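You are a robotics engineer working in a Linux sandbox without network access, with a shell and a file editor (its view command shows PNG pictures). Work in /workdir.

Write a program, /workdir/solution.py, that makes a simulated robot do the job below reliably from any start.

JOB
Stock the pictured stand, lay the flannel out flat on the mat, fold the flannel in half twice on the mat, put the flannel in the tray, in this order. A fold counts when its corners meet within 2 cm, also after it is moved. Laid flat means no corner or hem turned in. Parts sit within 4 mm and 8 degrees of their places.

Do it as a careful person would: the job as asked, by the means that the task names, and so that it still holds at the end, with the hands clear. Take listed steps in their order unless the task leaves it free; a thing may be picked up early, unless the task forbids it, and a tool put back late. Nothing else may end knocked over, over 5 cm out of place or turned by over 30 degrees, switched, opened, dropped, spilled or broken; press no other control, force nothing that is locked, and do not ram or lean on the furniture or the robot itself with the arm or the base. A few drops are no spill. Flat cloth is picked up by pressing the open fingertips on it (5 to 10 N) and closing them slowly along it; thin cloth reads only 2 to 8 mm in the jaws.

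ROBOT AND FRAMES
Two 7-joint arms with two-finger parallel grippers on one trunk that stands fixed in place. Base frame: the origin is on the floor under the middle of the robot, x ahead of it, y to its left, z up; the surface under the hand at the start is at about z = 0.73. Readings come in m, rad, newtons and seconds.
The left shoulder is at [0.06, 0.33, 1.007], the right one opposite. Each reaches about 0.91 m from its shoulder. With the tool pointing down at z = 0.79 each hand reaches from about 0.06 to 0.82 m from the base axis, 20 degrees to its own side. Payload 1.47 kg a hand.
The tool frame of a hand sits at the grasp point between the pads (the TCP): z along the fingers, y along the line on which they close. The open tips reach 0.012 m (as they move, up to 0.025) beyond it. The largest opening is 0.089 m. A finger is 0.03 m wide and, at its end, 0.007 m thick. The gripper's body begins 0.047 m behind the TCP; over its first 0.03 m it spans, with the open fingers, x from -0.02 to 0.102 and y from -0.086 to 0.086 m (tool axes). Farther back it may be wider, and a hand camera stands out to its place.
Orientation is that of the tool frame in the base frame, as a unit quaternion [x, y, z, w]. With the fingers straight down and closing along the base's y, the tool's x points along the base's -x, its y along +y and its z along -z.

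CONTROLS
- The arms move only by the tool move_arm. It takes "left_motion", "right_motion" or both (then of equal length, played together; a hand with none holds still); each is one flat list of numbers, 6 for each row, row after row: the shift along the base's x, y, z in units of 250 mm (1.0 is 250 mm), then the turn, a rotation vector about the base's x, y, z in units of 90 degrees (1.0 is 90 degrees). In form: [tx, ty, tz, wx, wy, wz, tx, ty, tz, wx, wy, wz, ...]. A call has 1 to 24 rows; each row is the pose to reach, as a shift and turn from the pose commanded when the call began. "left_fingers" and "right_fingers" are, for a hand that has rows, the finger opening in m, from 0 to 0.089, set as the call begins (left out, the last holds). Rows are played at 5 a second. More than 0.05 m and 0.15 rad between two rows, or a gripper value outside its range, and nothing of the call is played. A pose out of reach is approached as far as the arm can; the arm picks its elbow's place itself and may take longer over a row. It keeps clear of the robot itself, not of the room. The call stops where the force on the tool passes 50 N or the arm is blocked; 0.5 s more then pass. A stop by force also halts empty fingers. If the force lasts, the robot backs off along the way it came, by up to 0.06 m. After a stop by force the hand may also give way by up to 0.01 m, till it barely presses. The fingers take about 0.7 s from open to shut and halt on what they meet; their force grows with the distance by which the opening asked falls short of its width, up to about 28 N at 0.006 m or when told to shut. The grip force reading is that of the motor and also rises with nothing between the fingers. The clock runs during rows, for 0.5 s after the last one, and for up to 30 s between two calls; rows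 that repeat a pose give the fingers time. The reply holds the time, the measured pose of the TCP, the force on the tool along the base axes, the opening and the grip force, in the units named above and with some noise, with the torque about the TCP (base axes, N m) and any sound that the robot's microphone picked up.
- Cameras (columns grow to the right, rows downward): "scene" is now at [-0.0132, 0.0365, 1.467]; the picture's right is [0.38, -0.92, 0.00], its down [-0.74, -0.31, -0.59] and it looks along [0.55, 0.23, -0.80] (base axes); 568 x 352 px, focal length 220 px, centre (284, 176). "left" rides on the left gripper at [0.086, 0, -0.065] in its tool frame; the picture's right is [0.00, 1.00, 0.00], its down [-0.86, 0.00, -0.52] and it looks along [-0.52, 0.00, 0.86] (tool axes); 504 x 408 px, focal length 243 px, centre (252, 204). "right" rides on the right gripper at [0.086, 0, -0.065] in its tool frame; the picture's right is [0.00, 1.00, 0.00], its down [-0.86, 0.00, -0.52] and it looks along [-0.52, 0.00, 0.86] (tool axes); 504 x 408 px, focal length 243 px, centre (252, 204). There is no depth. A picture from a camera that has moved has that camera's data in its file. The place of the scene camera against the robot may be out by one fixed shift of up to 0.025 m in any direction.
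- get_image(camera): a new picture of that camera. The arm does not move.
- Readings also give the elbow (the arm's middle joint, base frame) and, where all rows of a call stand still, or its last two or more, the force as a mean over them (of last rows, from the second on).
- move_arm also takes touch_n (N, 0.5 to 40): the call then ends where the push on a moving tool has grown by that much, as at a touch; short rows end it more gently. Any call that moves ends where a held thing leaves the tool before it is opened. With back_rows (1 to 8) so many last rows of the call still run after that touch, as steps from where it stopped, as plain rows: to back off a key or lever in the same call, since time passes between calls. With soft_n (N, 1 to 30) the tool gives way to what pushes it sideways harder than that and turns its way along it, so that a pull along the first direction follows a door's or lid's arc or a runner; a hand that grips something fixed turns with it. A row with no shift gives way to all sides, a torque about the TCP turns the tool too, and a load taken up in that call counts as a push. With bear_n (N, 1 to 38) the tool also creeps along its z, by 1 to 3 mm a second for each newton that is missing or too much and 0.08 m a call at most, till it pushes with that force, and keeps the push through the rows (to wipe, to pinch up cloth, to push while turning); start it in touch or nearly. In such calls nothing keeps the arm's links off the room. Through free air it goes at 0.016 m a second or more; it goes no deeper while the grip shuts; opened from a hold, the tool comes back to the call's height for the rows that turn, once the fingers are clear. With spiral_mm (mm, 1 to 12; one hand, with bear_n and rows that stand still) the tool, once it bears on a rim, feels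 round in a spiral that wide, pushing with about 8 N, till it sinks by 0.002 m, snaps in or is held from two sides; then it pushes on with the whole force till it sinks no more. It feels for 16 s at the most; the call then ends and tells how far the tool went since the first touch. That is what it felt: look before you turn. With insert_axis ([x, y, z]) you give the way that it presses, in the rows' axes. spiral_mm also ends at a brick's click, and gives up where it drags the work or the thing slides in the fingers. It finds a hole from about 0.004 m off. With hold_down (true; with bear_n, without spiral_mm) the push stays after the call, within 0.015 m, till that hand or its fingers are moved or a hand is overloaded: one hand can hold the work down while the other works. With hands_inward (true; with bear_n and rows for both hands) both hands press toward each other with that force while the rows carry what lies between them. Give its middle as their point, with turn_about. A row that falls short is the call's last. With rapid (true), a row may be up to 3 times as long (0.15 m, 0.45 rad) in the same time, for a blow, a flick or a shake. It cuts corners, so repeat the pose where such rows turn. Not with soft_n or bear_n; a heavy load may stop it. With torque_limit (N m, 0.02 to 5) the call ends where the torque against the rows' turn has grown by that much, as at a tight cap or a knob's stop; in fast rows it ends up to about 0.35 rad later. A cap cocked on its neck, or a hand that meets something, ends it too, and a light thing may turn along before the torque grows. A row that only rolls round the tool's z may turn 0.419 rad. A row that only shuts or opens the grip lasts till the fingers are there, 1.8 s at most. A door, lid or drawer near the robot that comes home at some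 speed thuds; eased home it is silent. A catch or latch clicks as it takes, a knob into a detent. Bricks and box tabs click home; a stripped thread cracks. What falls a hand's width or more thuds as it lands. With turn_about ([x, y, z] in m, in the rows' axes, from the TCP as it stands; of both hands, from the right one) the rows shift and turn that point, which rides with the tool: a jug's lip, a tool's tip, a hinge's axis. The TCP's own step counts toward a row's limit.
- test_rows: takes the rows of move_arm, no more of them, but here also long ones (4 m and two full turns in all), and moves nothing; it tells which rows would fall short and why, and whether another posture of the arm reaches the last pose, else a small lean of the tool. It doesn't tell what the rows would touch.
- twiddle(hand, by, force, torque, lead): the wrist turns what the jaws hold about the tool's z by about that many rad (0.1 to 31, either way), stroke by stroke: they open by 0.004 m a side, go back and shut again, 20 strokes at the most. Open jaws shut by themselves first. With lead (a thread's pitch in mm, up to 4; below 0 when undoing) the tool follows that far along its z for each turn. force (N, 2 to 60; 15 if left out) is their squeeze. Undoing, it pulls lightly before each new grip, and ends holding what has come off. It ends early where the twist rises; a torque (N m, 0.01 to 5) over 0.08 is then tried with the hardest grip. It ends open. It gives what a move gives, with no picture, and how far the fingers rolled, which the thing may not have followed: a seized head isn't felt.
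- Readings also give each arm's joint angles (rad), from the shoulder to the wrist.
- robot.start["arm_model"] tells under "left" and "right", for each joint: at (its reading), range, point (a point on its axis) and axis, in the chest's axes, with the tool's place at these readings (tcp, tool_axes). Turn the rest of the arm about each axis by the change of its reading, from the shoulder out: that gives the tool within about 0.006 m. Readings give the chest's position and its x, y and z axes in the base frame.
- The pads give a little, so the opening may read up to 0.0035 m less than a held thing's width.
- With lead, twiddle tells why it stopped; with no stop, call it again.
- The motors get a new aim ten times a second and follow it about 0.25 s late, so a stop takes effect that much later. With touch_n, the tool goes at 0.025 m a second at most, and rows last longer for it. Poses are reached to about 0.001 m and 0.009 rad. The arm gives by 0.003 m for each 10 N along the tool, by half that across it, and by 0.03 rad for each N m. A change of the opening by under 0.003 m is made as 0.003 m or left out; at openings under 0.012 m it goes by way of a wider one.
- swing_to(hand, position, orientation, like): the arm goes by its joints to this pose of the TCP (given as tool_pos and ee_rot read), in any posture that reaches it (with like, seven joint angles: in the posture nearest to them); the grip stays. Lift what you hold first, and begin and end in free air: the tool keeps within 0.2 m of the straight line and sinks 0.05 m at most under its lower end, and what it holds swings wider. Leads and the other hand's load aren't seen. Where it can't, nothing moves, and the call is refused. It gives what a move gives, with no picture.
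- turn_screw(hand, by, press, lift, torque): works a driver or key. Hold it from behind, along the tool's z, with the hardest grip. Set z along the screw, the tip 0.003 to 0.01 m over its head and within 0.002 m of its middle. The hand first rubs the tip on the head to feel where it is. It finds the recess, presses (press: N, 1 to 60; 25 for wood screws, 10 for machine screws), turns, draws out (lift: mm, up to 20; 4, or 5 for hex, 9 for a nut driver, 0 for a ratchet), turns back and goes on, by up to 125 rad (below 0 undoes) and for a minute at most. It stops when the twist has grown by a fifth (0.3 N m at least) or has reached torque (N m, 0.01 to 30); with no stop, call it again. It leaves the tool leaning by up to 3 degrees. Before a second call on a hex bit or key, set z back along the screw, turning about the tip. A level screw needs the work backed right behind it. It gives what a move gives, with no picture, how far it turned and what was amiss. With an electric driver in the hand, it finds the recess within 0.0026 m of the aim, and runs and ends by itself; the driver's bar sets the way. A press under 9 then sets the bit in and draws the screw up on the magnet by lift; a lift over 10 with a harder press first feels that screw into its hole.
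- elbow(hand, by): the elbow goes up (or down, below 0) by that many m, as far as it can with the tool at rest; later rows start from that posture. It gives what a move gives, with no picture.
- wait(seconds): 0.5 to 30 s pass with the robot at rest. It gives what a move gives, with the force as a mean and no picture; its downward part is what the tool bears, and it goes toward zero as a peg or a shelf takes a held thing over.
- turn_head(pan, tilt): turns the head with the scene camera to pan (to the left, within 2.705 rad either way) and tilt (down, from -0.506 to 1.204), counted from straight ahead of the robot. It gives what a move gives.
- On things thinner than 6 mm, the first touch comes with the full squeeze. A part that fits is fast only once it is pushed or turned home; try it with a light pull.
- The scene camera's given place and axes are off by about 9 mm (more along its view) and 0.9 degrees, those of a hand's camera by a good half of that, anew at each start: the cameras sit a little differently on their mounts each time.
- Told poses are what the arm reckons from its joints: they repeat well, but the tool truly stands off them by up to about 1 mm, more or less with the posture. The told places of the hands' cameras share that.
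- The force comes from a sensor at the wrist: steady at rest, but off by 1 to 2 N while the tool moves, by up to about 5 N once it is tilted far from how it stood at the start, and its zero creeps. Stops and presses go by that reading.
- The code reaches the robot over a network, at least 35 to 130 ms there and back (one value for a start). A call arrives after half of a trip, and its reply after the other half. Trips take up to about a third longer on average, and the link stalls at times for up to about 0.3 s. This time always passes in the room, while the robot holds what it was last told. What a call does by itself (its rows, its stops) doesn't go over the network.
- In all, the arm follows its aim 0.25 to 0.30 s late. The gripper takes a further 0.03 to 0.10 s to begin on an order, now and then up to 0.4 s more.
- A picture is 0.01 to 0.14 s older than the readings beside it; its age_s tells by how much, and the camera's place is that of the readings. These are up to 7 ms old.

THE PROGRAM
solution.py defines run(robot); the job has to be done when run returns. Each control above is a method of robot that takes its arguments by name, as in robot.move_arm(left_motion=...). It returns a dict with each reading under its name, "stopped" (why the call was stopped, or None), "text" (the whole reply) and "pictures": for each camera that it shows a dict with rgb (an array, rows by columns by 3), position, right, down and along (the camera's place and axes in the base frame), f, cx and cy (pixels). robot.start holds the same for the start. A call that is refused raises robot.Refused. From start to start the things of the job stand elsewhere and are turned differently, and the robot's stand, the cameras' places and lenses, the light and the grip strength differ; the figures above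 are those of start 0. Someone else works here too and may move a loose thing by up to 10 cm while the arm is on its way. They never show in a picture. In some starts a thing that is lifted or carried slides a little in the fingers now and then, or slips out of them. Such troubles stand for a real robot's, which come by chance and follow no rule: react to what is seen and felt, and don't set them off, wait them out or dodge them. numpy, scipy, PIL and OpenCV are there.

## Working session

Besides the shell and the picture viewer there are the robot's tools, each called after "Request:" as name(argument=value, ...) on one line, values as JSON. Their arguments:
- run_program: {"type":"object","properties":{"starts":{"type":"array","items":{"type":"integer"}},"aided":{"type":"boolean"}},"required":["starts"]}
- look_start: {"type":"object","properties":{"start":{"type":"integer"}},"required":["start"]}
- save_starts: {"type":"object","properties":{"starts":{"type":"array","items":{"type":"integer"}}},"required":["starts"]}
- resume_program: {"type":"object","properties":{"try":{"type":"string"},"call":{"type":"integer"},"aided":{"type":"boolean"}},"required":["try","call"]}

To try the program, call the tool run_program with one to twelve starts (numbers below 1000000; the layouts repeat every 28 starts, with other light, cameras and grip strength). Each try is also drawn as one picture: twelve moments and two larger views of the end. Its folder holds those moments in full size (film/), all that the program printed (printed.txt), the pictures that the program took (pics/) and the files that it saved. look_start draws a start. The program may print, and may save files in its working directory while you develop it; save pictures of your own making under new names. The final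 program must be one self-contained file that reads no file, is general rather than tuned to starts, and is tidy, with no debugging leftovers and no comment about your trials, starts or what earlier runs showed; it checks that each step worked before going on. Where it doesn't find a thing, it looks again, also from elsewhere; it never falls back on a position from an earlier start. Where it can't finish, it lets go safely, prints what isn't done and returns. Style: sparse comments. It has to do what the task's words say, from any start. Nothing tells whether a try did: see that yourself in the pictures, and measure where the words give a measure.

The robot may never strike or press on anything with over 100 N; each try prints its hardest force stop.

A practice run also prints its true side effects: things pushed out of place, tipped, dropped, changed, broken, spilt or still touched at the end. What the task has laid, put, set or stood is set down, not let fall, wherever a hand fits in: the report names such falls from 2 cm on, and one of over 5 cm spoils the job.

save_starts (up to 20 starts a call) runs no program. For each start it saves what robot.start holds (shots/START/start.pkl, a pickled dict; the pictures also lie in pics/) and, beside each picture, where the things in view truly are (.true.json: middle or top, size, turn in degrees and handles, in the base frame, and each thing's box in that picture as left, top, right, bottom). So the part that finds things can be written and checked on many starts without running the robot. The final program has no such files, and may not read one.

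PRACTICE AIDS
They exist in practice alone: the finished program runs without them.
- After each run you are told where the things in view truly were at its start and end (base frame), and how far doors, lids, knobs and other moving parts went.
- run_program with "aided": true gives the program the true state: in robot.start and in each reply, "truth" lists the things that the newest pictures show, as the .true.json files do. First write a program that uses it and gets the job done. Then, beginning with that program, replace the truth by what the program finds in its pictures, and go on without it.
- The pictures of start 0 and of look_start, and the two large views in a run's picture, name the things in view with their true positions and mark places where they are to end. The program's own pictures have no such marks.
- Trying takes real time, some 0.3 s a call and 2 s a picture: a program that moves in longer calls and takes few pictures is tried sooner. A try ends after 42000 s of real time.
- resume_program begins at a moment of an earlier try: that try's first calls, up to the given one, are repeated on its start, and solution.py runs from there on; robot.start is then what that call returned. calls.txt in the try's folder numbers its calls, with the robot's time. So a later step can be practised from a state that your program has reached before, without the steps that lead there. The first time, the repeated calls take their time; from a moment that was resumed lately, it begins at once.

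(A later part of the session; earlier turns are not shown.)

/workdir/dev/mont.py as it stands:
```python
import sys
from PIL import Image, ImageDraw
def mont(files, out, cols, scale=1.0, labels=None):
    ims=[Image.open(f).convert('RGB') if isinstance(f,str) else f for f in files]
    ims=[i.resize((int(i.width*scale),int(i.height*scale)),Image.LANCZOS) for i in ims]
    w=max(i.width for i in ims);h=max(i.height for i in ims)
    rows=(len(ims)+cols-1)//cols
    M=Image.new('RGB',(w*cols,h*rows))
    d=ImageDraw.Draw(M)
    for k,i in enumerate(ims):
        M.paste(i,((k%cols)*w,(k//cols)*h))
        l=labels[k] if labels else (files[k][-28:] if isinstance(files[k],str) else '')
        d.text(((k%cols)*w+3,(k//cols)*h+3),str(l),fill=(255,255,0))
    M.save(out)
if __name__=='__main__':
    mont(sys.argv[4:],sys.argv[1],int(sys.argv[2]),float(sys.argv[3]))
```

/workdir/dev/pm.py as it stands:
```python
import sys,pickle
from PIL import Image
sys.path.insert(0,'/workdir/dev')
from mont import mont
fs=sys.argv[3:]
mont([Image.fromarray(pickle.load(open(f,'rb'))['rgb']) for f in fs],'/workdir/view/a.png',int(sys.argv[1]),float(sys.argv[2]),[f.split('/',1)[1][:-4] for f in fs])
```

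View /workdir/runs/045_start283/film.png

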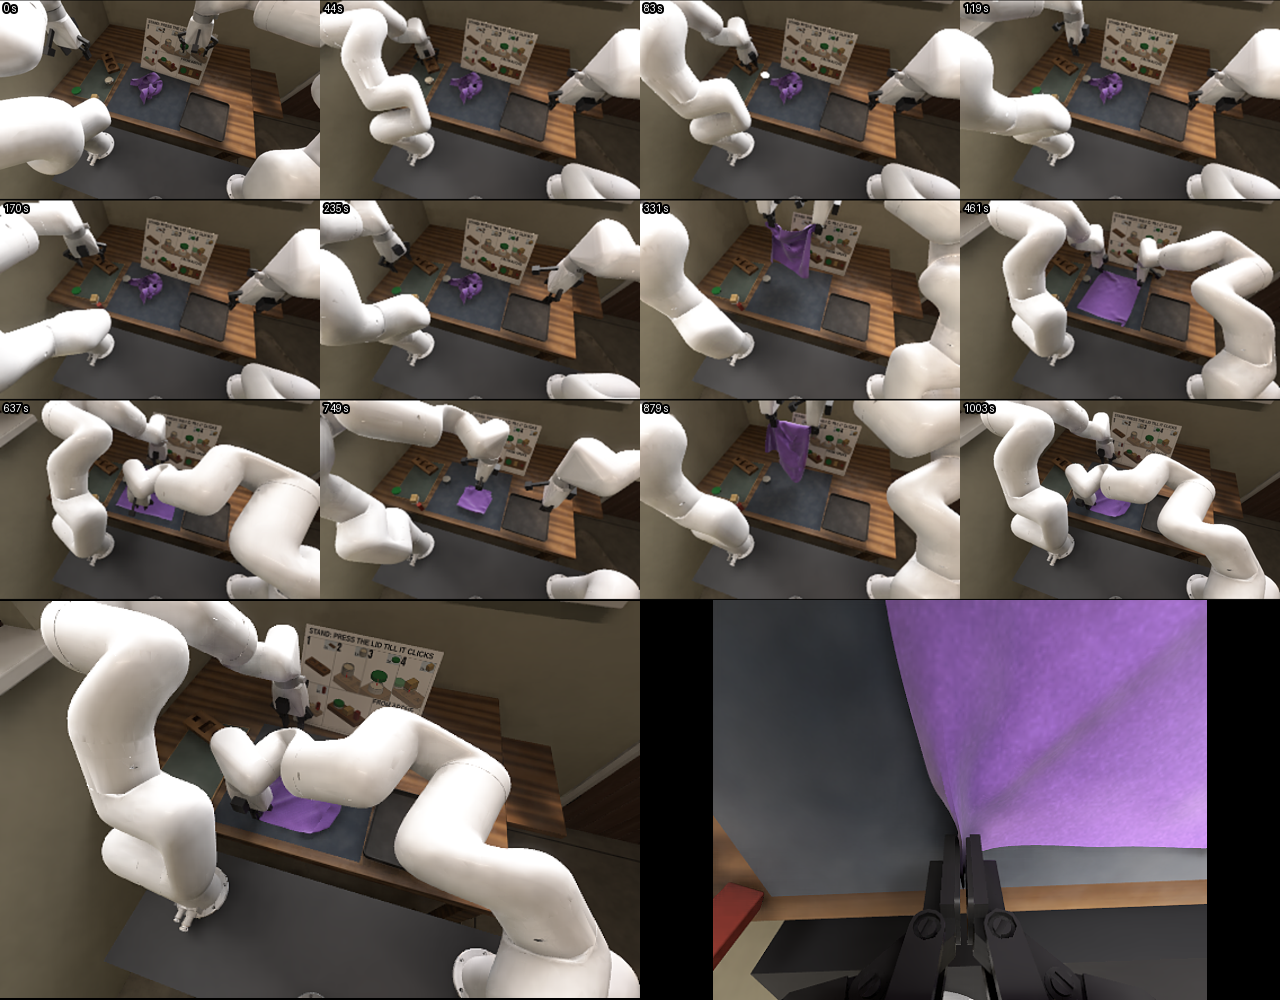

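```bash
cd /workdir; grep -n "take<stock\|hover<insert" runs/045_start283/trace.txt | cut -c1-330 | head -20; ls runs/045_start283/*.pkl | sed -n 10,30p; echo; grep -l "left the tool\|thud" runs/*/trace.txt | wc -l; grep -H "left the tool\|thud\|slip" runs/0[34]5*/trace.txt runs/019*/trace.txt runs/010*/trace.txt runs/00*/trace.txt 2>/dev/null | cut -c1-330
```

```text
50:50 travel<take<stock move_arm t=72.2 {'left_fingers': 0.08600000000000001} | l [0.4294, 0.4722, 0.8234] F[0.02, 0.24, -0.13] g0.0861/0.0 J[-0.6, 0.0, 0.3, 2.5, 0.0, 0.6, 0.7] 
51:51 take<stock<run get_image left 
52:52 take<stock<run move_arm t=73.5 {'left_fingers': 0.066} | l [0.429, 0.4732, 0.8057] F[-0.13, -0.27, -0.36] g0.066/0.0 J[-0.6, 0.1, 0.2, 2.5, -0.0, 0.6, 0.7] 
53:53 take<stock<run move_arm t=76.0 {'touch_n': 5} | l [0.4298, 0.4723, 0.7782] F[-0.16, -0.08, -0.03] g0.066/0.1 J[-0.6, 0.1, 0.2, 2.5, -0.1, 0.5, 0.7] 
54:54 take<stock<run move_arm t=77.2 {'left_fingers': 0.055999999999999994} | l [0.4298, 0.4723, 0.7782] F[-0.17, -0.09, 0.01] g0.0561/0.1 J[-0.6, 0.1, 0.2, 2.5, -0.1, 0.5, 0.7] 
55:55 take<stock<run move_arm t=78.6 {'left_fingers': 0.039999999999999994} | l [0.4298, 0.4723, 0.7782] F[-0.19, -0.09, 0.07] g0.0516/27.5 J[-0.6, 0.1, 0.2, 2.5, -0.1, 0.5, 0.7] 
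56:56 take<stock<run move_arm t=80.3 {} | l [0.4295, 0.4727, 0.7904] F[-0.32, -0.2, -1.01] g0.0516/28.3 J[-0.6, 0.1, 0.2, 2.5, -0.0, 0.5, 0.7] 
58:58 travel<hover<insert move_arm t=82.9 {} | l [0.5109, 0.4742, 0.8112] F[-0.58, 0.31, 2.22] g0.0372/2.4 J[-0.6, 0.3, 0.3, 2.2, -0.1, 0.7, 0.9] ['stopped in row 7 (left hand): the held thing left the tool; the commanded pose is now the measured one']
runs/045_start283/p016_right_survey.pkl
runs/045_start283/p020_left_view_of.pkl
runs/045_start283/p023_left_view_of.pkl
runs/045_start283/p026_left_take.pkl
runs/045_start283/p039_left_view_of.pkl
runs/045_start283/p042_left_view_of.pkl
runs/045_start283/p045_left_view_of.pkl
runs/045_start283/p048_left_view_of.pkl
runs/045_start283/p051_left_take.pkl
runs/045_start283/p061_left_view_of.pkl
runs/045_start283/p064_left_view_of.pkl
runs/045_start283/p067_left_view_of.pkl
runs/045_start283/p070_left_view_of.pkl
runs/045_start283/p073_left_view_of.pkl
runs/045_start283/p076_left_view_of.pkl
runs/045_start283/p079_left_view_of.pkl
runs/045_start283/p082_left_view_of.pkl
runs/045_start283/p085_left_view_of.pkl
runs/045_start283/p088_left_view_of.pkl
runs/045_start283/p091_left_view_of.pkl
runs/045_start283/p094_left_view_of.pkl

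22
runs/035_start59/trace.txt:33 travel<set_down<steady_stand move_arm t=45.9 {} | l [0.5605, 0.5645, 0.7807] F[0.1, 0.2, 0.6] g0.068/0.2 J[-0.2, 0.5, -0.3, 1.9, 0.2, 0.7, 0.5] ['stopped in row 4 (left hand): the held thing left the tool; the commanded pose is now the measured one']
runs/035_start64/trace.txt:118 travel<hover<insert move_arm t=159.3 {} | l [0.4477, 0.5157, 0.8238] F[-0.1, -0.1, 2.6] g0.038/0.0 J[-1.3, 0.2, 0.9, 2.4, -0.2, 0.7, -0.2] ['stopped in row 14 (left hand): the held thing left the tool; the commanded pose is now the measured one']
runs/035_start74/trace.txt:333 carry<lay_down<fold move_arm t=505.3 {} | l [0.5792, 0.3596, 0.7649] F[-0.2, -0.5, 0.4] g0.0028/9.0 J[-0.1, 0.5, 0.1, 2.0, -0.0, 0.6, -0.0] | r [0.274, 0.3578, 0.7666] F[-0.9, -0.1, 0.4] g0.0/22.1 J[1.4, 1.1, -0.3, 1.0, 0.4, 1.0, -2.0] ['stopped in row 16 (right hand): the held thing left the tool;
runs/045_start280/trace.txt:482 carry<lay<spread move_arm t=714.0 {} | l [0.5239, 0.3048, 1.0056] F[0.4, -0.1, -0.5] g0.0033/27.9 J[0.4, -0.0, -0.3, 2.0, -0.0, 1.2, 1.5] | r [0.5405, 0.1022, 0.9992] F[-0.3, 0.2, -0.5] g0.0/0.0 J[0.9, 0.6, -0.2, 1.1, 0.1, 1.4, 2.3] ['stopped in row 9 (right hand): the held thing left the tool; th
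runs/045_start283/trace.txt:58 travel<hover<insert move_arm t=82.9 {} | l [0.5109, 0.4742, 0.8112] F[-0.58, 0.31, 2.22] g0.0372/2.4 J[-0.6, 0.3, 0.3, 2.2, -0.1, 0.7, 0.9] ['stopped in row 7 (left hand): the held thing left the tool; the commanded pose is now the measured one']
runs/045_start291/trace.txt:169 travel<set_down<let_go move_arm t=223.8 {} | l [0.2776, 0.7211, 0.8] F[-0.8, 0.3, -0.6] g0.0101/0.0 J[-2.5, 0.6, 1.1, 2.5, -1.8, 0.1, 2.7] ['stopped in row 13 (left hand): the held thing left the tool; the commanded pose is now the measured one']
runs/045_start291/trace.txt:186 travel<set_down<let_go move_arm t=243.6 {} | l [0.3116, 0.7215, 0.8103] F[0.0, 0.2, 0.1] g0.0092/0.0 J[-2.3, 0.5, 1.3, 2.4, -1.6, 0.7, 2.5] ['stopped in row 5 (left hand): the held thing left the tool; the commanded pose is now the measured one']
runs/045_start294/trace.txt:349 close<take_sheet<take_both move_arm t=540.5 {} | l [0.4307, 0.3519, 0.76] F[0.4, 0.1, 0.0] g0.0247/0.0 J[0.6, 0.2, -0.6, 2.6, 0.2, 0.4, 1.3] ['stopped in row 2 (left hand): the held thing left the tool; the commanded pose is now the measured one']
runs/045_start298/trace.txt:527 close<take_sheet<take_both move_arm t=857.6 {} | l [0.4283, 0.3647, 0.7609] F[-0.5, -1.1, 0.0] g0.0244/0.1 J[0.2, 0.1, -0.2, 2.6, 0.1, 0.4, 1.4] ['stopped in row 2 (left hand): the held thing left the tool; the commanded pose is now the measured one']
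runs/045_start304/trace.txt:58 travel<hover<insert move_arm t=82.2 {} | l [0.4029, 0.5475, 0.8096] F[-0.4, 0.4, -0.3] g0.0399/0.2 J[-0.3, 0.1, -0.3, 2.5, 0.0, 0.6, 1.0] ['stopped in row 5 (left hand): the held thing left the tool; the commanded pose is now the measured one']
runs/045_start304/trace.txt:145 travel<hover<insert move_arm t=190.3 {} | l [0.3865, 0.494, 0.8393] F[-0.4, 0.0, -0.1] g0.0381/0.1 J[-0.1, -0.1, -0.4, 2.6, -0.1, 0.7, 1.1] ['stopped in row 8 (left hand): the held thing left the tool; the commanded pose is now the measured one']
runs/045_start304/trace.txt:425 close<take_tip<take_hem move_arm t=618.1 {} | l [0.5328, 0.425, 0.7742] F[-0.6, 0.3, 0.1] g0.0/23.0 J[-0.1, 0.4, -0.1, 2.2, 0.1, 0.6, 1.0] ['stopped in row 3 (left hand): the held thing left the tool; the commanded pose is now the measured one']
runs/045_start304/trace.txt:438 close<take_tip<take_hem move_arm t=633.6 {} | l [0.5256, 0.426, 0.7743] F[0.2, 0.1, 0.3] g0.0/20.2 J[-0.1, 0.4, -0.1, 2.2, 0.1, 0.6, 1.0] ['stopped in row 3 (left hand): the held thing left the tool; the commanded pose is now the measured one']
runs/045_start304/trace.txt:585 close<take_sheet<take_both move_arm t=873.2 {} | l [0.4516, 0.2766, 0.7598] F[-0.3, 0.2, -0.2] g0.0245/0.0 J[0.1, 0.2, 0.1, 2.5, -0.0, 0.4, 1.7] ['stopped in row 2 (left hand): the held thing left the tool; the commanded pose is now the measured one']
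runs/019_start10/trace.txt:63 take<draw_in<spread move_arm t=102.1 {'left_fingers': 0.036, 'bear_n': 6} | l [0.4674, 0.3594, 0.7547] F[0.1, 0.1, 1.0] g0.0356/0.1 J[-0.5, 0.3, 0.4, 2.5, -0.3, 0.4, 2.8] ['stopped in row 1 (left hand): the held thing left the tool; the commanded pose is now the measured one']
runs/010_start0/trace.txt:143 lay<spread<run move_arm t=237.3 {} | l [0.3707, 0.3501, 0.7777] F[-0.1, 0.4, 0.3] g0.002/6.9 J[-0.8, -0.2, 0.8, 2.9, 0.5, 0.3, 1.1] | r [0.3711, 0.0633, 0.7784] F[0.2, -0.7, -0.2] g0.0/22.5 J[1.1, 0.4, -0.2, 2.2, -0.1, 0.5, 2.6] ['stopped in row 20 (right hand): the held thing left the tool; the com
runs/010_start118/trace.txt:94 lay<spread<run move_arm t=177.3 {} | l [0.3081, 0.3575, 0.7629] F[-0.66, 0.17, 0.26] g0.0/0.0 J[0.2, -0.3, -0.5, 3.1, -0.5, 0.2, 1.8] | r [0.3084, 0.0714, 0.764] F[0.18, 0.16, 0.05] g0.0028/5.9 J[0.7, 0.4, 0.3, 2.3, -0.4, 0.5, 2.9] ['stopped in row 23 (left hand): the held thing left the tool; the 
runs/009_start11/trace.txt:220 travel<set_down<stock move_arm t=275.9 {} | l [0.2642, 0.7538, 0.8091] F[-0.1, -1.1, 0.2] g0.01/0.0 J[-0.4, 0.2, -0.7, 2.7, -0.4, -0.3, 1.0] ['stopped in row 5 (left hand): the held thing left the tool; the commanded pose is now the measured one']
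```

```bash
cd /workdir; cat src/20_view.py src/25_shape.py
```

```text
# ---------------------------------------------------------------- pictures

class View:
    """A picture with its camera; mount corrects the told camera (shift and turn in its own axes)."""

    def __init__(self, picture, mount, gap=OPEN):
        self.picture, self.rgb, self.gap = picture, picture["rgb"], gap
        told = np.column_stack([picture["right"], picture["down"], picture["along"]])
        self.eye = picture["position"] + told @ mount[:3]
        self.axes = told @ Rot.from_rotvec(mount[3:]).as_matrix()
        self.f, self.centre = picture["f"], np.array([picture["cx"], picture["cy"]]) - 0.5

    def project(self, points):
        local = (np.asarray(points) - self.eye) @ self.axes
        return self.centre + self.f * local[..., :2] / np.maximum(local[..., 2:], 1e-3)

    def rays(self, pixels):
        flat = (np.asarray(pixels, float) - self.centre) / self.f
        return np.concatenate([flat, np.ones(flat.shape[:-1] + (1,))], -1) @ self.axes.T

    def on_plane(self, pixels, z):
        rays = self.rays(pixels)
        return self.eye + rays * (z - self.eye[2]) / np.minimum(rays[..., 2:], -1e-3)

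    def blank(self, outlines=()):
        """A mask of the picture without its border and without the hulls of these sets of pixels."""
        mask = np.pad(np.ones(np.subtract(self.rgb.shape[:2], 6), np.uint8), 3)
        for pixels in outlines:
            hull = cv2.convexHull(np.clip(pixels, -2000, 2000).round().astype(np.int32))
            cv2.polylines(cv2.fillConvexPoly(mask, hull, 0), [hull], True, 0, 5)
        return mask

    @cached_property
    def mask(self):
        """The pixels that the hand's own fingers leave free."""
        fingers = [(finger_points(self.gap - 0.003, side, tip_reach(self.gap) - 0.002) - CAMERA_MOUNT) @ CAMERA_AXES for side in (-1, 1)]
        mask = self.blank(self.centre + self.f * local[:, :2] / local[:, 2:] for local in fingers)
        mask[int(self.centre[1] + 0.72 * self.f):] = 0
        return mask

    def masked(self, mask):
        view = copy.copy(self)
        view.mask = mask
        return view

    def without(self, things):
        return self.masked(self.mask & self.blank(self.project(thing.hull()) for thing in things))

    def shows(self, pixels):
        cols, rows = (np.clip(pixels[..., k].round(), 0, self.mask.shape[1 - k] - 1).astype(int) for k in (0, 1))
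        return self.mask[rows, cols] > 0

    @cached_property
    def smooth(self):
        return cv2.GaussianBlur(self.rgb.astype(np.float32), (0, 0), 0.6) + 12

    @cached_property
    def tones(self):
        """Brightness, red over green and green over blue, on log scales."""
        red, green, blue = np.log(self.smooth).transpose(2, 0, 1)
        return np.dstack([(red + green + blue) / 3, red - green, green - blue])


def sample(image, pixels):
    pixels = pixels.astype(np.float32)
    return cv2.remap(image, pixels[..., 0], pixels[..., 1], cv2.INTER_LINEAR, borderMode=cv2.BORDER_REPLICATE)


class Plan:
    """A square grid on a level plane, onto which pictures are drawn as seen from above."""

    def __init__(self, middle, size, cell, z=TABLE):
        self.count, self.cell, self.z = int(size / cell), cell, z
        self.corner = np.asarray(middle)[:2] + size / 2
        self.places = self.place(np.indices((self.count, self.count))[::-1].transpose(1, 2, 0))

    def place(self, pixels):
        return self.corner - np.asarray(pixels, float)[..., ::-1] * self.cell

    def pixel(self, places):
        return (self.corner - np.asarray(places)[..., :2])[..., ::-1] / self.cell

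    def draw(self, view, image):
        """The image on this grid, and where the view shows the grid."""
        pixels = view.project(np.dstack([self.places, np.full(self.places.shape[:2], self.z)]))
        return sample(image, pixels), view.shows(pixels)


def grain(plan, view):
    tone, seen = plan.draw(view, view.tones[..., 0])
    fine = cv2.GaussianBlur(tone, (0, 0), 0.8) - cv2.GaussianBlur(tone, (0, 0), 6)
    fine /= np.sqrt(cv2.GaussianBlur(fine ** 2, (0, 0), 8)) + 0.015
    return np.clip(128 + 50 * fine, 0, 255).astype(np.uint8), ndimage.binary_erosion(seen, iterations=10)


def same_spots(first, second):
    """Pixels of two grain pictures that show the same spots."""
    here = cv2.goodFeaturesToTrack(first[0], 150, 0.02, 12, mask=(first[1] & second[1]).astype(np.uint8), blockSize=9)
    if here is None:
        return np.zeros((2, 0, 2))
    there = cv2.calcOpticalFlowPyrLK(first[0], second[0], here, None, winSize=(25, 25), maxLevel=2)[0]
    pairs = [(a, b) for a, b in zip(here[:, 0], there[:, 0]) if norm(a - b) < 15 and np.corrcoef(
        cv2.getRectSubPix(first[0], (25, 25), a).ravel(), cv2.getRectSubPix(second[0], (25, 25), b).ravel())[0, 1] > 0.6]
    return np.reshape(pairs, (-1, 2, 2)).transpose(1, 0, 2)


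def calibrate(pictures, middle):
    """The mount correction with which pictures from all round agree about the table and the board."""
    mount, plan = np.zeros(6), Plan(middle, 0.8, 0.0016)
    for scale in (0.003, 0.001):
        views = [View(picture, mount) for picture in pictures]
        grains = [grain(plan, view) for view in views]
        links = []
        for pair in itertools.combinations(range(len(views)), 2):
            spots = plan.place(same_spots(*(grains[k] for k in pair)))
            links.append([(k, views[k].project(np.insert(places, 2, TABLE, 1))) for k, places in zip(pair, spots)])

        def misfit(guess):
            tried = [View(picture, guess) for picture in pictures]
            low, high = (np.vstack([tried[a].on_plane(pa, z) - tried[b].on_plane(pb, z) for (a, pa), (b, pb) in links])[:, :2]
                         for z in (TABLE, BOARD_TOP))
            return vec(np.where((norm(low) < norm(high))[:, None], low, high).ravel() / scale, guess[:3] / 0.01, guess[3:] / 0.02)

        mount = least_squares(misfit, mount, loss="cauchy", x_scale=0.005).x
    return mount


# ---------------------------------------------------------------- rigid things

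def line(a, b, face, other_face, rounding=0.0, spacing=0.003):
    """Samples of an edge; each row holds a point, the tangent, the normals of the two faces and the rounding."""
    a, b = np.asarray(a, float), np.asarray(b, float)
    count = max(2, round(norm(b - a) / spacing))
    return np.array([vec(a + (b - a) * (k + 0.5) / count, unit(b - a), face, other_face, rounding) for k in range(count)])


def ring(z, radius, cap, wall=1.0, x=0.0):
    return np.array([vec(vec(x, 0) + radius * heading(a), z, left_of(heading(a)), 0, cap * UP, wall * heading(a), 0, 0)
                     for a in np.arange(0, 2 * PI, 0.003 / radius)])


def frame(z, size, cap, wall=1.0, x=0.0, **options):
    corners = np.array([[1, 1], [-1, 1], [-1, -1], [1, -1]]) * np.asarray(size) / 2 + [x, 0]
    return np.vstack([line(vec(a, z), vec(b, z), cap * UP, vec(wall * left_of(unit(a - b)), 0), **options)
                      for a, b in zip(corners, np.roll(corners, -1, 0))])


def posts(low, high, size, **options):
    return np.vstack([line(vec(corner * size / 2, low), vec(corner * size / 2, high), (corner[0], 0, 0), (0, corner[1], 0), **options)
                      for corner in grid((-1, 1), (-1, 1))])


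class Shape:
    """A box, disc, rim or tent with the edges that pictures show of it; berth is the room that a hand leaves it."""

    def __init__(self, name, form, size, berth, *edges):
        self.name, self.form, self.size, self.berth, self.edges = name, form, np.array(size), berth, np.vstack(edges)


POCKET_X = {"tin": -0.056, "block": 0.009, "rouge": 0.0675}
POCKET_DEPTH = 0.014
STAND = Shape("stand", "box", (0.19, 0.08, 0.022), 0.0015,
              frame(0.011, (0.19, 0.08), 1, spacing=0.005), ring(0.011, 0.0265, 1, 0, POCKET_X["tin"]),
              frame(0.011, (0.0355, 0.0515), 1, 0, POCKET_X["block"]), frame(0.011, (0.0235, 0.0235), 1, 0, POCKET_X["rouge"]))
TIN = Shape("tin", "disc", (0.052, 0.052, 0.032), 0.003,
            ring(0.016, 0.0245, 1), ring(0.011, 0.023, 0, -1), ring(0.0083, 0.026, 0), ring(-0.0157, 0.0255, -1))
LID = Shape("lid", "disc", (0.055, 0.055, 0.011), 0.003, ring(0.0056, 0.0255, 1), ring(-0.0055, 0.027, -1))
BLOCK = Shape("block", "box", (0.034, 0.05, 0.038), 0.003,
              frame(0.0137, (0.0245, 0.0407), 1, rounding=0.004), posts(-0.008, 0.0137, (0.0245, 0.0407), rounding=0.004),
              frame(-0.019, (0.034, 0.0497), -1), frame(-0.011, (0.032, 0.05), 0))
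ROUGE = Shape("rouge", "box", (0.022, 0.022, 0.055), 0.003,
              frame(0.027, (0.0213, 0.0213), 1), frame(-0.027, (0.0213, 0.0213), -1), posts(-0.027, 0.027, (0.0213, 0.0213)))
BOARD = Shape("board", "box", (0.33, 0.21, 0.01), 0.001, frame(0.005, (0.33, 0.21), 1, spacing=0.005))
MAT = Shape("mat", "box", (0.41, 0.44, 0.0), 0.0, frame(0, (0.41, 0.44), 1, spacing=0.005))
TRAY = Shape("tray", "rim", (0.235, 0.235, 0.022), 0.003, frame(0.011, (0.235, 0.235), 1, spacing=0.005))
LEAFLET = Shape("leaflet", "tent", (0.193, 0.42, 0.265), 0.009, frame(-0.1325, (0.193, 0.42), 1))
PARTS = (TIN, LID, BLOCK, ROUGE)


class Thing:
    """A shape with the place of its middle and its turn; score is the share of its edges that the pictures showed."""

    def __init__(self, shape, p, rot, score=0.0):
        self.shape, self.p, self.rot, self.score = shape, np.array(p, float), rot, score

    @property
    def axis(self):
        return self.rot.apply(UP)

    @property
    def tilt(self):
        return np.arccos(np.clip(self.axis[2], -1, 1))

    @property
    def level(self):
        return np.abs(self.rot.as_matrix()[2]).max() > 0.99999

    @property
    def yaw(self):
        return angle_of(self.rot.apply([1, 0, 0]))

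    def point(self, local):
        return self.p + self.rot.apply(local)

    def local(self, points):
        return self.rot.apply(points - self.p, inverse=True)

    def inside(self, other):
        """This thing in the frame of a pose or of another thing."""
        return Thing(self.shape, other.rot.apply(self.p - other.p, inverse=True), other.rot.inv() * self.rot, self.score)

    def carried_by(self, other):
        return Thing(self.shape, other.point(self.p), other.rot * self.rot, self.score)

    def hull(self):
        if self.shape.form == "disc":
            return self.point([vec(heading(a), z) * self.shape.size / 2 for a in np.arange(16) * PI / 8 for z in (-1, 1)])
        return self.point(grid(np.linspace(-1, 1, 9 if self.shape is STAND else 3), (-1, 0, 1), (-1, 1)) * self.shape.size / 2)

    def distance(self, points):
        """How far points are from the surface; below 0 inside."""
        local, half = self.local(points), self.shape.size / 2
        over = np.abs(local) - half
        if self.shape.form == "disc":
            over = np.column_stack([norm(local[:, :2]) - half[0], over[:, 2]])
        elif self.shape.form == "rim":
            over = np.column_stack([np.abs(over[:, :2].max(1) + 0.006) - 0.006, over[:, 2]])
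        elif self.shape.form == "tent":
            over[:, 0] += (local[:, 2] + half[2]) * half[0] / (2 * half[2])
        return norm(np.maximum(over, 0)) + np.minimum(over.max(1), 0)

    def inset(self, places):
        """How far places lie inside the outline of a level box; below 0 outside."""
        places = np.atleast_2d(places)[:, :2]
        return np.min(self.shape.size[:2] / 2 - np.abs(self.local(np.insert(places, 2, self.p[2], 1))[:, :2]), 1)

    def edges_in(self, view):
        """The points of the edges that a view shows, their pixels and the ways across them in the picture."""
        turn, edges = self.rot.as_matrix().T, self.shape.edges
        sight = turn @ (view.eye - self.p) - edges[:, :3]
        front = np.column_stack([np.sum(sight * edges[:, k:k + 3], 1) > 0 for k in (6, 9)])
        keep = np.where(edges[:, 12] > 0, front[:, 0] != front[:, 1], front.any(1))
        edges, sight = edges[keep], sight[keep]
        out = np.cross(edges[:, 3:6], sight)
        out *= (np.sign(np.sum(out * (edges[:, 6:9] + edges[:, 9:12]), 1)) / (norm(out) + 1e-9))[:, None]
        points = self.p + (edges[:, :3] + edges[:, 12:] * out) @ turn
        pixels = view.project(points)
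        along = view.project(points + 1e-4 * edges[:, 3:6] @ turn) - pixels
        keep = view.shows(pixels)
        return points[keep], pixels[keep], (along[:, ::-1] * [1, -1] / (norm(along)[:, None] + 1e-12))[keep]


# ---------------------------------------------------------------- finding them by their edges

LOOSE = np.diag([1e3] * 3 + [10] * 3)
LEVEL = np.diag([1e3, 1e3, 1e10, 1e8, 1e8, 10])
RESTING = np.diag([1e3, 1e3, 1e6, 1e8, 1e8, 10])


def nearest_edges(view, pixels, across, span):
    """How far off the likeliest edge lies across each pixel, and how clear it is (0 to 1)."""
    steps = np.arange(-span - 1, span + 1.1, 0.5)
    profile = sample(view.smooth, pixels[:, None] + across[:, None] * steps[:, None])
    slope = norm(profile[:, 2:] - profile[:, :-2]) / profile.mean((1, 2))[:, None]
    clear = slope / (slope + 0.1)
    crests = (slope[:, 1:-1] >= slope[:, 2:]) & (slope[:, 1:-1] >= slope[:, :-2])
    best = np.argmax(crests * clear[:, 1:-1] * np.exp(-0.7 * (steps[2:-2] / span) ** 2), 1)
    rows = np.arange(len(best))
    before, top, after = (slope[rows, best + k] for k in range(3))
    fraction = np.clip((after - before) / (2 * (2 * top - before - after) + 1e-9), -0.5, 0.5)
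    return steps[best + 2] + 0.5 * fraction, crests[rows, best] * clear[rows, best + 1]


def fit(thing, views, spans=(6, 5, 4, 3, 2, 2, 1.5), trust=LOOSE):
    """Moves a thing till its edges lie on those of the pictures; trust (6 x 6) holds it to where it starts."""
    first = thing
    for span in spans:
        rows, misses, weights = [], [], []
        for view in views:
            points, pixels, across = thing.edges_in(view)
            if len(points) < 5:
                continue
            miss, clear = nearest_edges(view, pixels, across, span)
            pull = np.column_stack([across * view.f, np.sum(across * (view.centre - pixels), 1)]) @ view.axes.T
            pull /= ((points - view.eye) @ view.axes[:, 2])[:, None]
            rows.append(np.hstack([pull, np.cross(points - thing.p, pull)]))
            misses.append(miss)
            weights.append(clear)
        if not rows:
            return Thing(thing.shape, thing.p, thing.rot)
        rows, misses, weights = np.vstack(rows), np.hstack(misses), np.hstack(weights)
        strayed, step = vec(thing.p - first.p, (thing.rot * first.rot.inv()).as_rotvec()), np.zeros(6)
        for _ in range(3):
            weighted = rows.T * weights ** 2 / (1 + ((misses - rows @ step) / (0.35 * span)) ** 2)
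            step = np.linalg.solve(weighted @ rows + trust, weighted @ misses - trust @ strayed)
        score = np.sum(rises(weights, 0.15, 0.5) * np.exp(-0.6 * (misses - rows @ step) ** 2)) / (len(weights) + 6)
        thing = Thing(thing.shape, thing.p + step[:3], Rot.from_rotvec(step[3:]) * thing.rot, score)
    return thing


def best_of(things):
    return max(things, key=lambda thing: thing.score)


def peaks(values, count, apart):
    """The pixels of the highest local maxima."""
    rows, cols = np.nonzero(values == ndimage.maximum_filter(values, apart))
    return np.column_stack([cols, rows])[np.argsort(-values[rows, cols])[:count]]


def mean_on(plan, views, images):
    """The mean of the views' images on a plan; what only one view shows counts less."""
    drawn = [plan.draw(view, image) for view, image in zip(views, images)]
    shown = np.maximum(sum(seen for _, seen in drawn), min(1.5, len(views)))
    return (sum(image * seen for image, seen in drawn) / shown).astype(np.float32)


def edge_field(plan, views):
    """Edges on a plan as complex numbers: the size is how clear they are, the angle twice their normal's."""
    field = 0
    for view in views:
        image, seen = plan.draw(view, np.log(view.smooth))
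        rise_y, rise_x = (cv2.Sobel(image, -1, *order) / 8 for order in ((1, 0), (0, 1)))
        way = np.sum((rise_x + 1j * rise_y) ** 2, 2)
        field = field + ndimage.binary_erosion(seen) * way / (np.abs(way) + 0.04 ** 2)
    return ndimage.gaussian_filter(field, 1.0).astype(np.complex64)


def sweep(shape, z, views, middle, size, yaws, count):
    """The likeliest places of a level shape whose first edge is at height z."""
    plan = Plan(middle, size, 0.003, z)
    field, reach, found = edge_field(plan, views), int(norm(shape.size) / 2 / plan.cell) + 1, []
    for yaw in yaws:
        points, tangents = (turned(yaw).apply(shape.edges[:, k:k + 3]) for k in (0, 3))
        stamp = np.zeros((2 * reach + 1,) * 2, np.complex64)
        stamp[tuple(np.round(reach - points[:, :2] / plan.cell).astype(int).T)] = -(tangents[:, 0] + 1j * tangents[:, 1]) ** 2
        match = sum(cv2.filter2D(part(field).copy(), -1, part(stamp).copy(), borderType=cv2.BORDER_CONSTANT) for part in (np.real, np.imag))
        row, col = np.unravel_index(match.argmax(), match.shape)
        found.append(Thing(shape, vec(plan.place([col, row]), z - shape.edges[0, 2]), turned(yaw), match.max()))
    return sorted(found, key=lambda thing: -thing.score)[:count]


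def find_level(shape, views, middle, yaws):
    guesses = sweep(shape, TABLE + shape.size[2], views, middle, 0.8, yaws, 3)
    return best_of(fit(guess, views, (4, 3, 2, 2), LEVEL) for guess in guesses)


def find_mat(views):
    """The mat lies square to the table and is cooler in colour than the wood round it."""
    plan = Plan((0.47, 0.2), 0.9, 0.003)
    warmth = mean_on(plan, views, [view.tones[..., 1:].sum(2) for view in views])
    inner, middle, outer = (cv2.boxFilter(warmth, -1, tuple(round(side / plan.cell) + band for side in MAT.size[1::-1]), normalize=False)
                            for band in (-8, 0, 8))
    place = plan.place(peaks(outer - 2 * middle + inner, 1, 3)[0])
    return fit(Thing(MAT, vec(place, TABLE), Rot.identity()), views, (4, 3, 2, 2), LEVEL)


def find_stand(views, middle, size):
    tried = []
    for view in views:
        for guess in sweep(STAND, BOARD_TOP + 0.02, [view], middle, size, np.arange(0, 2 * PI, PI / 30), 2):
            guess = fit(guess, [view], (6, 4, 3, 2), np.diag([1e3, 1e3, 1e6, 1e4, 100, 10]))
            tried.append(fit(guess, views))
    stand = best_of(tried)
    return stand if stand.tilt > 0.03 else fit(Thing(STAND, stand.p, turned(stand.yaw)), views, (2, 2, 1.5), RESTING)


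def likeness(shape, view):
    """How much each pixel has the colour of a part or of the leaflet's paper (0 to 1)."""
    bright, red, green = view.tones.transpose(2, 0, 1)
    if shape is LID:
        return rises(-red, 0.1, 0.35)
    if shape is ROUGE:
        return rises(red - 0.5 * green, 0.35, 0.55) * rises(green, -0.2, -0.05)
    light = rises(bright - np.median(bright), 0.1, 0.55)
    if shape is BLOCK:
        return light * rises(green, 0.18, 0.33) * rises(-red, -0.45, -0.33)
    return light * rises(-green, -0.38, -0.26) * rises(green, -0.15, -0.05) * rises(-np.abs(red - 0.1), -0.3, -0.18)


def attitudes(shape, lean):
    """The ways in which a part may lie level, and those in which it may be propped on an edge."""
    upright = [turned(a) for a in np.arange(1 if shape.form == "disc" else 3 if shape is ROUGE else 6) * PI / 6]
    falls = {ROUGE: [(0, 1, 0)], TIN: [(0, 1, 0)], BLOCK: [(0, 1, 0), (1, 0, 0)], LID: []}[shape] if shape is ROUGE or lean > 0.4 else []
    fallen = [turned(a) * Rot.from_rotvec(PI / 2 * vec(axis)) for axis in falls for a in np.arange(8 if shape is ROUGE else 16) * PI / 8]
    leans = [Rot.from_rotvec(lean * vec(heading(a + lean), 0)) for a in np.arange(6) * PI / 3]
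    return upright + fallen, upright + (fallen if shape is ROUGE else [lean * rot for lean in leans for rot in upright])


def settled(shape, rot, place, floor):
    thing = Thing(shape, vec(place[:2], 0), rot)
    return Thing(shape, vec(place[:2], floor - thing.hull()[:, 2].min()), rot)


def middle_of(views, colours, spot, radius):
    """Where the sight lines to the middles of a patch of colour meet."""
    for _ in range(4):
        normal, pulled = 0.02 * np.outer(UP, UP) + 1e-6 * np.eye(3), 0.02 * spot[2] * UP + 1e-6 * spot
        for view, colour in zip(views, colours):
            offsets = grid(*[np.linspace(-1, 1, 21)] * 2)
            pixels = view.project(spot) + offsets * view.f * radius / norm(spot - view.eye)
            weights = sample(colour, pixels[None])[0] * view.shows(pixels) * (norm(offsets) < 1) + 1e-6
            ray = unit(view.rays(weights @ pixels / weights.sum()))
            across = (np.eye(3) - np.outer(ray, ray)) * min(1, weights.mean() / 0.1)
            normal, pulled = normal + across, pulled + across @ view.eye
        spot = np.linalg.solve(normal, pulled)
    return spot


def fit_part(shape, views, spot, lean):
    """The best fit of a part near a spot: level on the table or the board, unless it clearly fits better otherwise."""
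    level, propped = attitudes(shape, lean)
    flat = best_of(fit(settled(shape, rot, spot, floor), views, (8, 6, 4, 3, 2), RESTING) for rot in level for floor in (TABLE, BOARD_TOP))
    flat = fit(flat, views, (3, 2, 2, 1.5), RESTING)
    free = best_of(fit(Thing(shape, spot - rot.apply(coloured_point(shape)), rot), views, (6, 5, 4, 3, 2)) for rot in propped)
    free = best_of(fit(guess, views, (3, 2, 2, 1.5)) for guess in (free, flat))
    differs = norm(free.p - flat.p) > 0.005 or np.abs(free.rot.as_matrix()[2]).max() < 0.997
    return free if differs and free.score > flat.score + 0.04 else flat


def coloured_point(shape):
    return vec(0, 0, 0.012 if shape is TIN else 0)


def find_part(shape, views, middle, size):
    """The best fit of a part at the spots that have its colour."""
    colours = [likeness(shape, view) for view in views]
    plan = Plan(middle, size, 0.003, BOARD_TOP + shape.size[2] * 0.5)
    heat = mean_on(plan, views, colours)
    heat = cv2.GaussianBlur(heat, (0, 0), 3.5) - cv2.GaussianBlur(heat, (0, 0), 12)
    tried = []
    for lean, (col, row) in itertools.product((0.28, 0.45), peaks(heat, 4, 15)):
        if tried and (heat[row, col] < 0.4 * heat.max() or best_of(tried).score > 0.75 and lean > 0.4):
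            continue
        spot = middle_of(views, colours, vec(plan.place([col, row]), plan.z), 0.036)
        near = sorted((view for view in views if view.shows(view.project(spot))), key=lambda view: norm(view.eye - spot))[:3]
        guess = fit_part(shape, near, spot, lean)
        inside = guess.point(coloured_point(shape) + grid((-0.007, 0.007), (-0.007, 0.007), (0,)))
        coloured = [sample(colour, view.project(inside)[None]).mean() for view, colour in zip(views, colours) if view in near]
        guess.score *= rises(np.mean(coloured or [0]), -0.2, 0.4) * (-0.015 < guess.hull()[:, 2].min() - TABLE < 0.06)
        tried.append(guess)
    return best_of(tried)


def find_leaflet(views):
    """The leaflet, from the foot of its bright front."""
    plan = Plan((0.62, 0.2), 1.0, 0.005)
    paper, found = mean_on(plan, views, [likeness(LEAFLET, view) for view in views]), []
    offsets = -plan.cell * grid(np.arange(-55, 56), np.arange(-55, 56))
    for yaw in np.arange(-0.6, 0.6, 0.03):
        ahead, aside = offsets @ heading(yaw), np.abs(offsets @ left_of(heading(yaw)))
        front = (ahead > 0) & (ahead < 0.03) & (aside < 0.21)
        stamp = np.where(front, 1.0, -0.7 * ((np.abs(ahead) < 0.03) & (aside < 0.25))).reshape(111, 111)
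        match = cv2.filter2D(paper, -1, (stamp / front.sum()).astype(np.float32), borderType=cv2.BORDER_CONSTANT)
        row, col = np.unravel_index(match.argmax(), match.shape)
        middle = plan.place([col, row]) + heading(yaw) * LEAFLET.size[0] / 2
        found.append(Thing(LEAFLET, vec(middle, TABLE + LEAFLET.size[2] / 2), turned(yaw), match.max()))
    return best_of(found)


def find_wall(views, board):
    """The y of the wall at the table's left end."""
    plan = Plan((0.5, board.hull()[:, 1].max() + 0.3), 0.56, 0.003)
    return plan.place([np.argmax(-edge_field(plan, views).real.sum(0)), 0])[1]
```

```bash
cd /workdir; grep -n "rouge" runs/045_start291/log.txt | cut -c1-220; sed -n 158,190p runs/045_start291/trace.txt | cut -c1-300; python3 dev/pm.py 4 0.6 runs/045_start283/p06[147]* runs/045_start283/p07[03]* runs/045_start283/p051*
```

```text
9:rouge 0.57 [[ 6.9 -7.   9.2] t71.6/90 y-14.1] 
55:inspect rouge 0.8488746177500349 [[ 0.2 -0.3  0.6] t89.8/90 y5.9]
56:grasp rouge False [0.2611 0.7588 0.759 ] -1.5752277507431995 [0.0441 0.9524] 0.022 3.0894788615890283
59:in hand rouge 0.8006873076936986 [-0.2627  0.219   0.3361] [[ 1.2 -0.1 -1.9] t85.6/90 y-20.2]
60:inspect rouge 0.8212902749509596 [[ 1.6 -0.   0.6] t90.0/90 y44.5]
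61:grasp rouge False [0.3154 0.7285 0.7737] -1.2115480553449327 [-0.2461  0.6553] 0.022 2.463476384811113
64:in hand rouge 0.7441658798780468 [-0.8406  0.7424  0.5659] [[ 1.  -0.5 -0.8] t89.5/90 y42.7]
67:inspect rouge 0.8455839680147285 [[ 1.2  0.7 -0.2] t90.0/90 y34.3]
68:grasp rouge False [0.3203 0.723  0.7728] -1.257600280378242 [-0.2157  0.6659] 0.022 2.4791179257105505
71:in hand rouge 0.7813313160879506 [-0.0609  0.564   0.5209] [[ 0.8  0.3 -0.6] t87.9/90 y-4.6]
74:inspect rouge 0.8146538998600477 [[0.8 0.  0.4] t0.0/180 y0.5]
75:grasp rouge True [0.3148 0.702  0.7965] 0.008492805707926543 [0. 0.] 0.022 0.049170301519405976
78:in hand rouge 0.7646364672556202 [-0.5647  0.9208  0.8022] [[ 1.7  0.1 -1.5] t0.7/180 y0.5]
80:in hand rouge 0.7395140963224371 [-0.523  -0.2939  0.6549] [[ 2.1 -0.7 -1.1] t0.8/179 y-0.2]
81:lowered rouge -0.0008161384908308422 [0.2 0.  0.5]
83:sits rouge 0.7501797441697816 [-1.7136  0.9064 -0.0914] 0.29565211450599793 [[ 1.9 -0.1  0.6] t0.0/180 y0.5]
88:sits rouge 0.8252504835475849 [-0.1258  0.3237 -0.4658] 0.17975630307852633 [[0.7 0.2 0.5] t0.0/180 y0.5]
158 view_of<close_views<inspect get_image left 
159 can_play<travel<take test_rows  ['every row is in reach']
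160 travel<take<stock move_arm t=212.2 {'left_fingers': 0.055999999999999994} | l [0.2589, 0.7224, 0.7856] F[-0.69, 0.71, -0.09] g0.056/0.1 J[-1.6, 0.2, 0.7, 2.6, -2.4, 0.8, 2.8] 
161 take<stock<run get_image left 
162 take<stock<run move_arm t=213.4 {'left_fingers': 0.036} | l [0.2613, 0.7353, 0.7731] F[-0.42, 0.69, -0.25] g0.0361/0.1 J[-1.6, 0.3, 0.6, 2.6, -2.4, 0.8, 2.8] 
163 take<stock<run move_arm t=216.0 {'touch_n': 5} | l [0.2619, 0.7588, 0.7571] F[-0.44, 0.47, -0.19] g0.0361/0.1 J[-1.6, 0.4, 0.6, 2.5, -2.5, 0.9, 2.8] 
164 take<stock<run move_arm t=217.2 {'left_fingers': 0.026} | l [0.2629, 0.7589, 0.7569] F[-0.58, 0.48, -0.05] g0.026/0.0 J[-1.6, 0.4, 0.6, 2.5, -2.5, 0.9, 2.8] 
165 take<stock<run move_arm t=218.6 {'left_fingers': 0.009999999999999998} | l [0.2628, 0.759, 0.757] F[-0.77, 0.46, 0.09] g0.0221/20.4 J[-1.6, 0.4, 0.6, 2.5, -2.5, 0.9, 2.8] 
166 take<stock<run move_arm t=220.4 {} | l [0.262, 0.7592, 0.7694] F[-0.63, 0.56, -0.8] g0.0221/19.8 J[-1.6, 0.4, 0.6, 2.5, -2.4, 0.8, 2.7] 
167 set_down<let_go<stock get_image left 
168 can_play<travel<set_down test_rows  ['every row is in reach']
169 travel<set_down<let_go move_arm t=223.8 {} | l [0.2776, 0.7211, 0.8] F[-0.8, 0.3, -0.6] g0.0101/0.0 J[-2.5, 0.6, 1.1, 2.5, -1.8, 0.1, 2.7] ['stopped in row 13 (left hand): the held thing left the tool; the commanded pose is now the measured one']
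170 can_play<travel<view_of test_rows  ['every row is in reach']
171 travel<view_of<close_views move_arm t=226.4 {'left_fingers': 0.089} | l [0.2971, 0.7245, 0.8742] F[-0.15, 0.24, -0.34] g0.0885/0.0 J[-2.4, 0.7, 1.5, 2.2, -0.7, 1.0, 2.0] 
172 view_of<close_views<inspect get_image left 
173 can_play<travel<view_of test_rows  ['every row is in reach']
174 travel<view_of<close_views move_arm t=229.8 {'left_fingers': 0.089} | l [0.2914, 0.7211, 0.8737] F[0.16, 0.35, -0.27] g0.0885/0.0 J[-2.4, 0.9, 1.6, 2.1, -0.9, 1.3, 1.1] 
175 view_of<close_views<inspect get_image left 
176 can_play<travel<take test_rows  ['every row is in reach']
177 travel<take<stock move_arm t=234.1 {'left_fingers': 0.055999999999999994} | l [0.3255, 0.701, 0.8084] F[-0.26, 0.71, 0.05] g0.0557/0.0 J[-1.9, 0.5, 1.2, 2.4, -1.5, 1.1, 2.3] 
178 take<stock<run get_image left 
179 take<stock<run move_arm t=235.3 {'left_fingers': 0.036} | l [0.3217, 0.7118, 0.7948] F[-0.02, 0.88, -0.09] g0.0356/0.0 J[-1.9, 0.5, 1.2, 2.4, -1.6, 1.1, 2.4] 
180 take<stock<run move_arm t=237.7 {'touch_n': 5} | l [0.3151, 0.7285, 0.7737] F[-0.14, 0.47, 0.18] g0.0356/0.1 J[-1.8, 0.6, 1.1, 2.3, -1.7, 1.1, 2.4] 
181 take<stock<run move_arm t=238.9 {'left_fingers': 0.026} | l [0.315, 0.7285, 0.7737] F[-0.13, 0.4, 0.26] g0.0255/0.1 J[-1.8, 0.6, 1.1, 2.3, -1.7, 1.1, 2.4] 
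182 take<stock<run move_arm t=240.3 {'left_fingers': 0.009999999999999998} | l [0.3151, 0.7285, 0.7737] F[-0.06, 0.42, 0.25] g0.0221/20.0 J[-1.8, 0.6, 1.1, 2.3, -1.7, 1.1, 2.4] 
183 take<stock<run move_arm t=241.9 {} | l [0.3161, 0.7284, 0.7854] F[-0.32, 0.4, -0.43] g0.0221/19.9 J[-1.9, 0.6, 1.1, 2.3, -1.6, 1.1, 2.3] 
184 set_down<let_go<stock get_image left 
185 can_play<travel<set_down test_rows  ['every row is in reach']
186 travel<set_down<let_go move_arm t=243.6 {} | l [0.3116, 0.7215, 0.8103] F[0.0, 0.2, 0.1] g0.0092/0.0 J[-2.3, 0.5, 1.3, 2.4, -1.6, 0.7, 2.5] ['stopped in row 5 (left hand): the held thing left the tool; the commanded pose is now the measured one']
187 can_play<travel<unwind test_rows  ['every row is in reach']
188 travel<unwind<stock move_arm t=246.9 {} | l [0.4296, 0.38, 0.9697] F[0.2, -0.05, -0.17] g0.0092/0.0 J[-2.1, 0.6, 2.2, 2.3, -0.6, 1.3, 1.8] 
189 swing<unwind<stock swing_to t=250.1 {'hand': 'left', 'position': [0.43, 0.38, 0.97], 'orientation': [0.7512804051402927, 0.6599831458849822, 0.0, 0.0], 'like': [-0.13432144195296847, 0.0, 0.0, 1.8, 0.0, 1.3, 1.3072712116368246]} | l [0.4301, 0.3801, 0.9702] F[0.2, 0.4, 0.0] g0.0092/0.0 J[-0.3, -
190 swing<unwind<stock move_arm t=251.1 {} | l [0.4303, 0.38, 0.97] F[0.24, 0.26, -0.1] g0.0092/0.0 J[-0.3, -0.3, 0.2, 2.4, 0.1, 1.1, 1.3] 
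```

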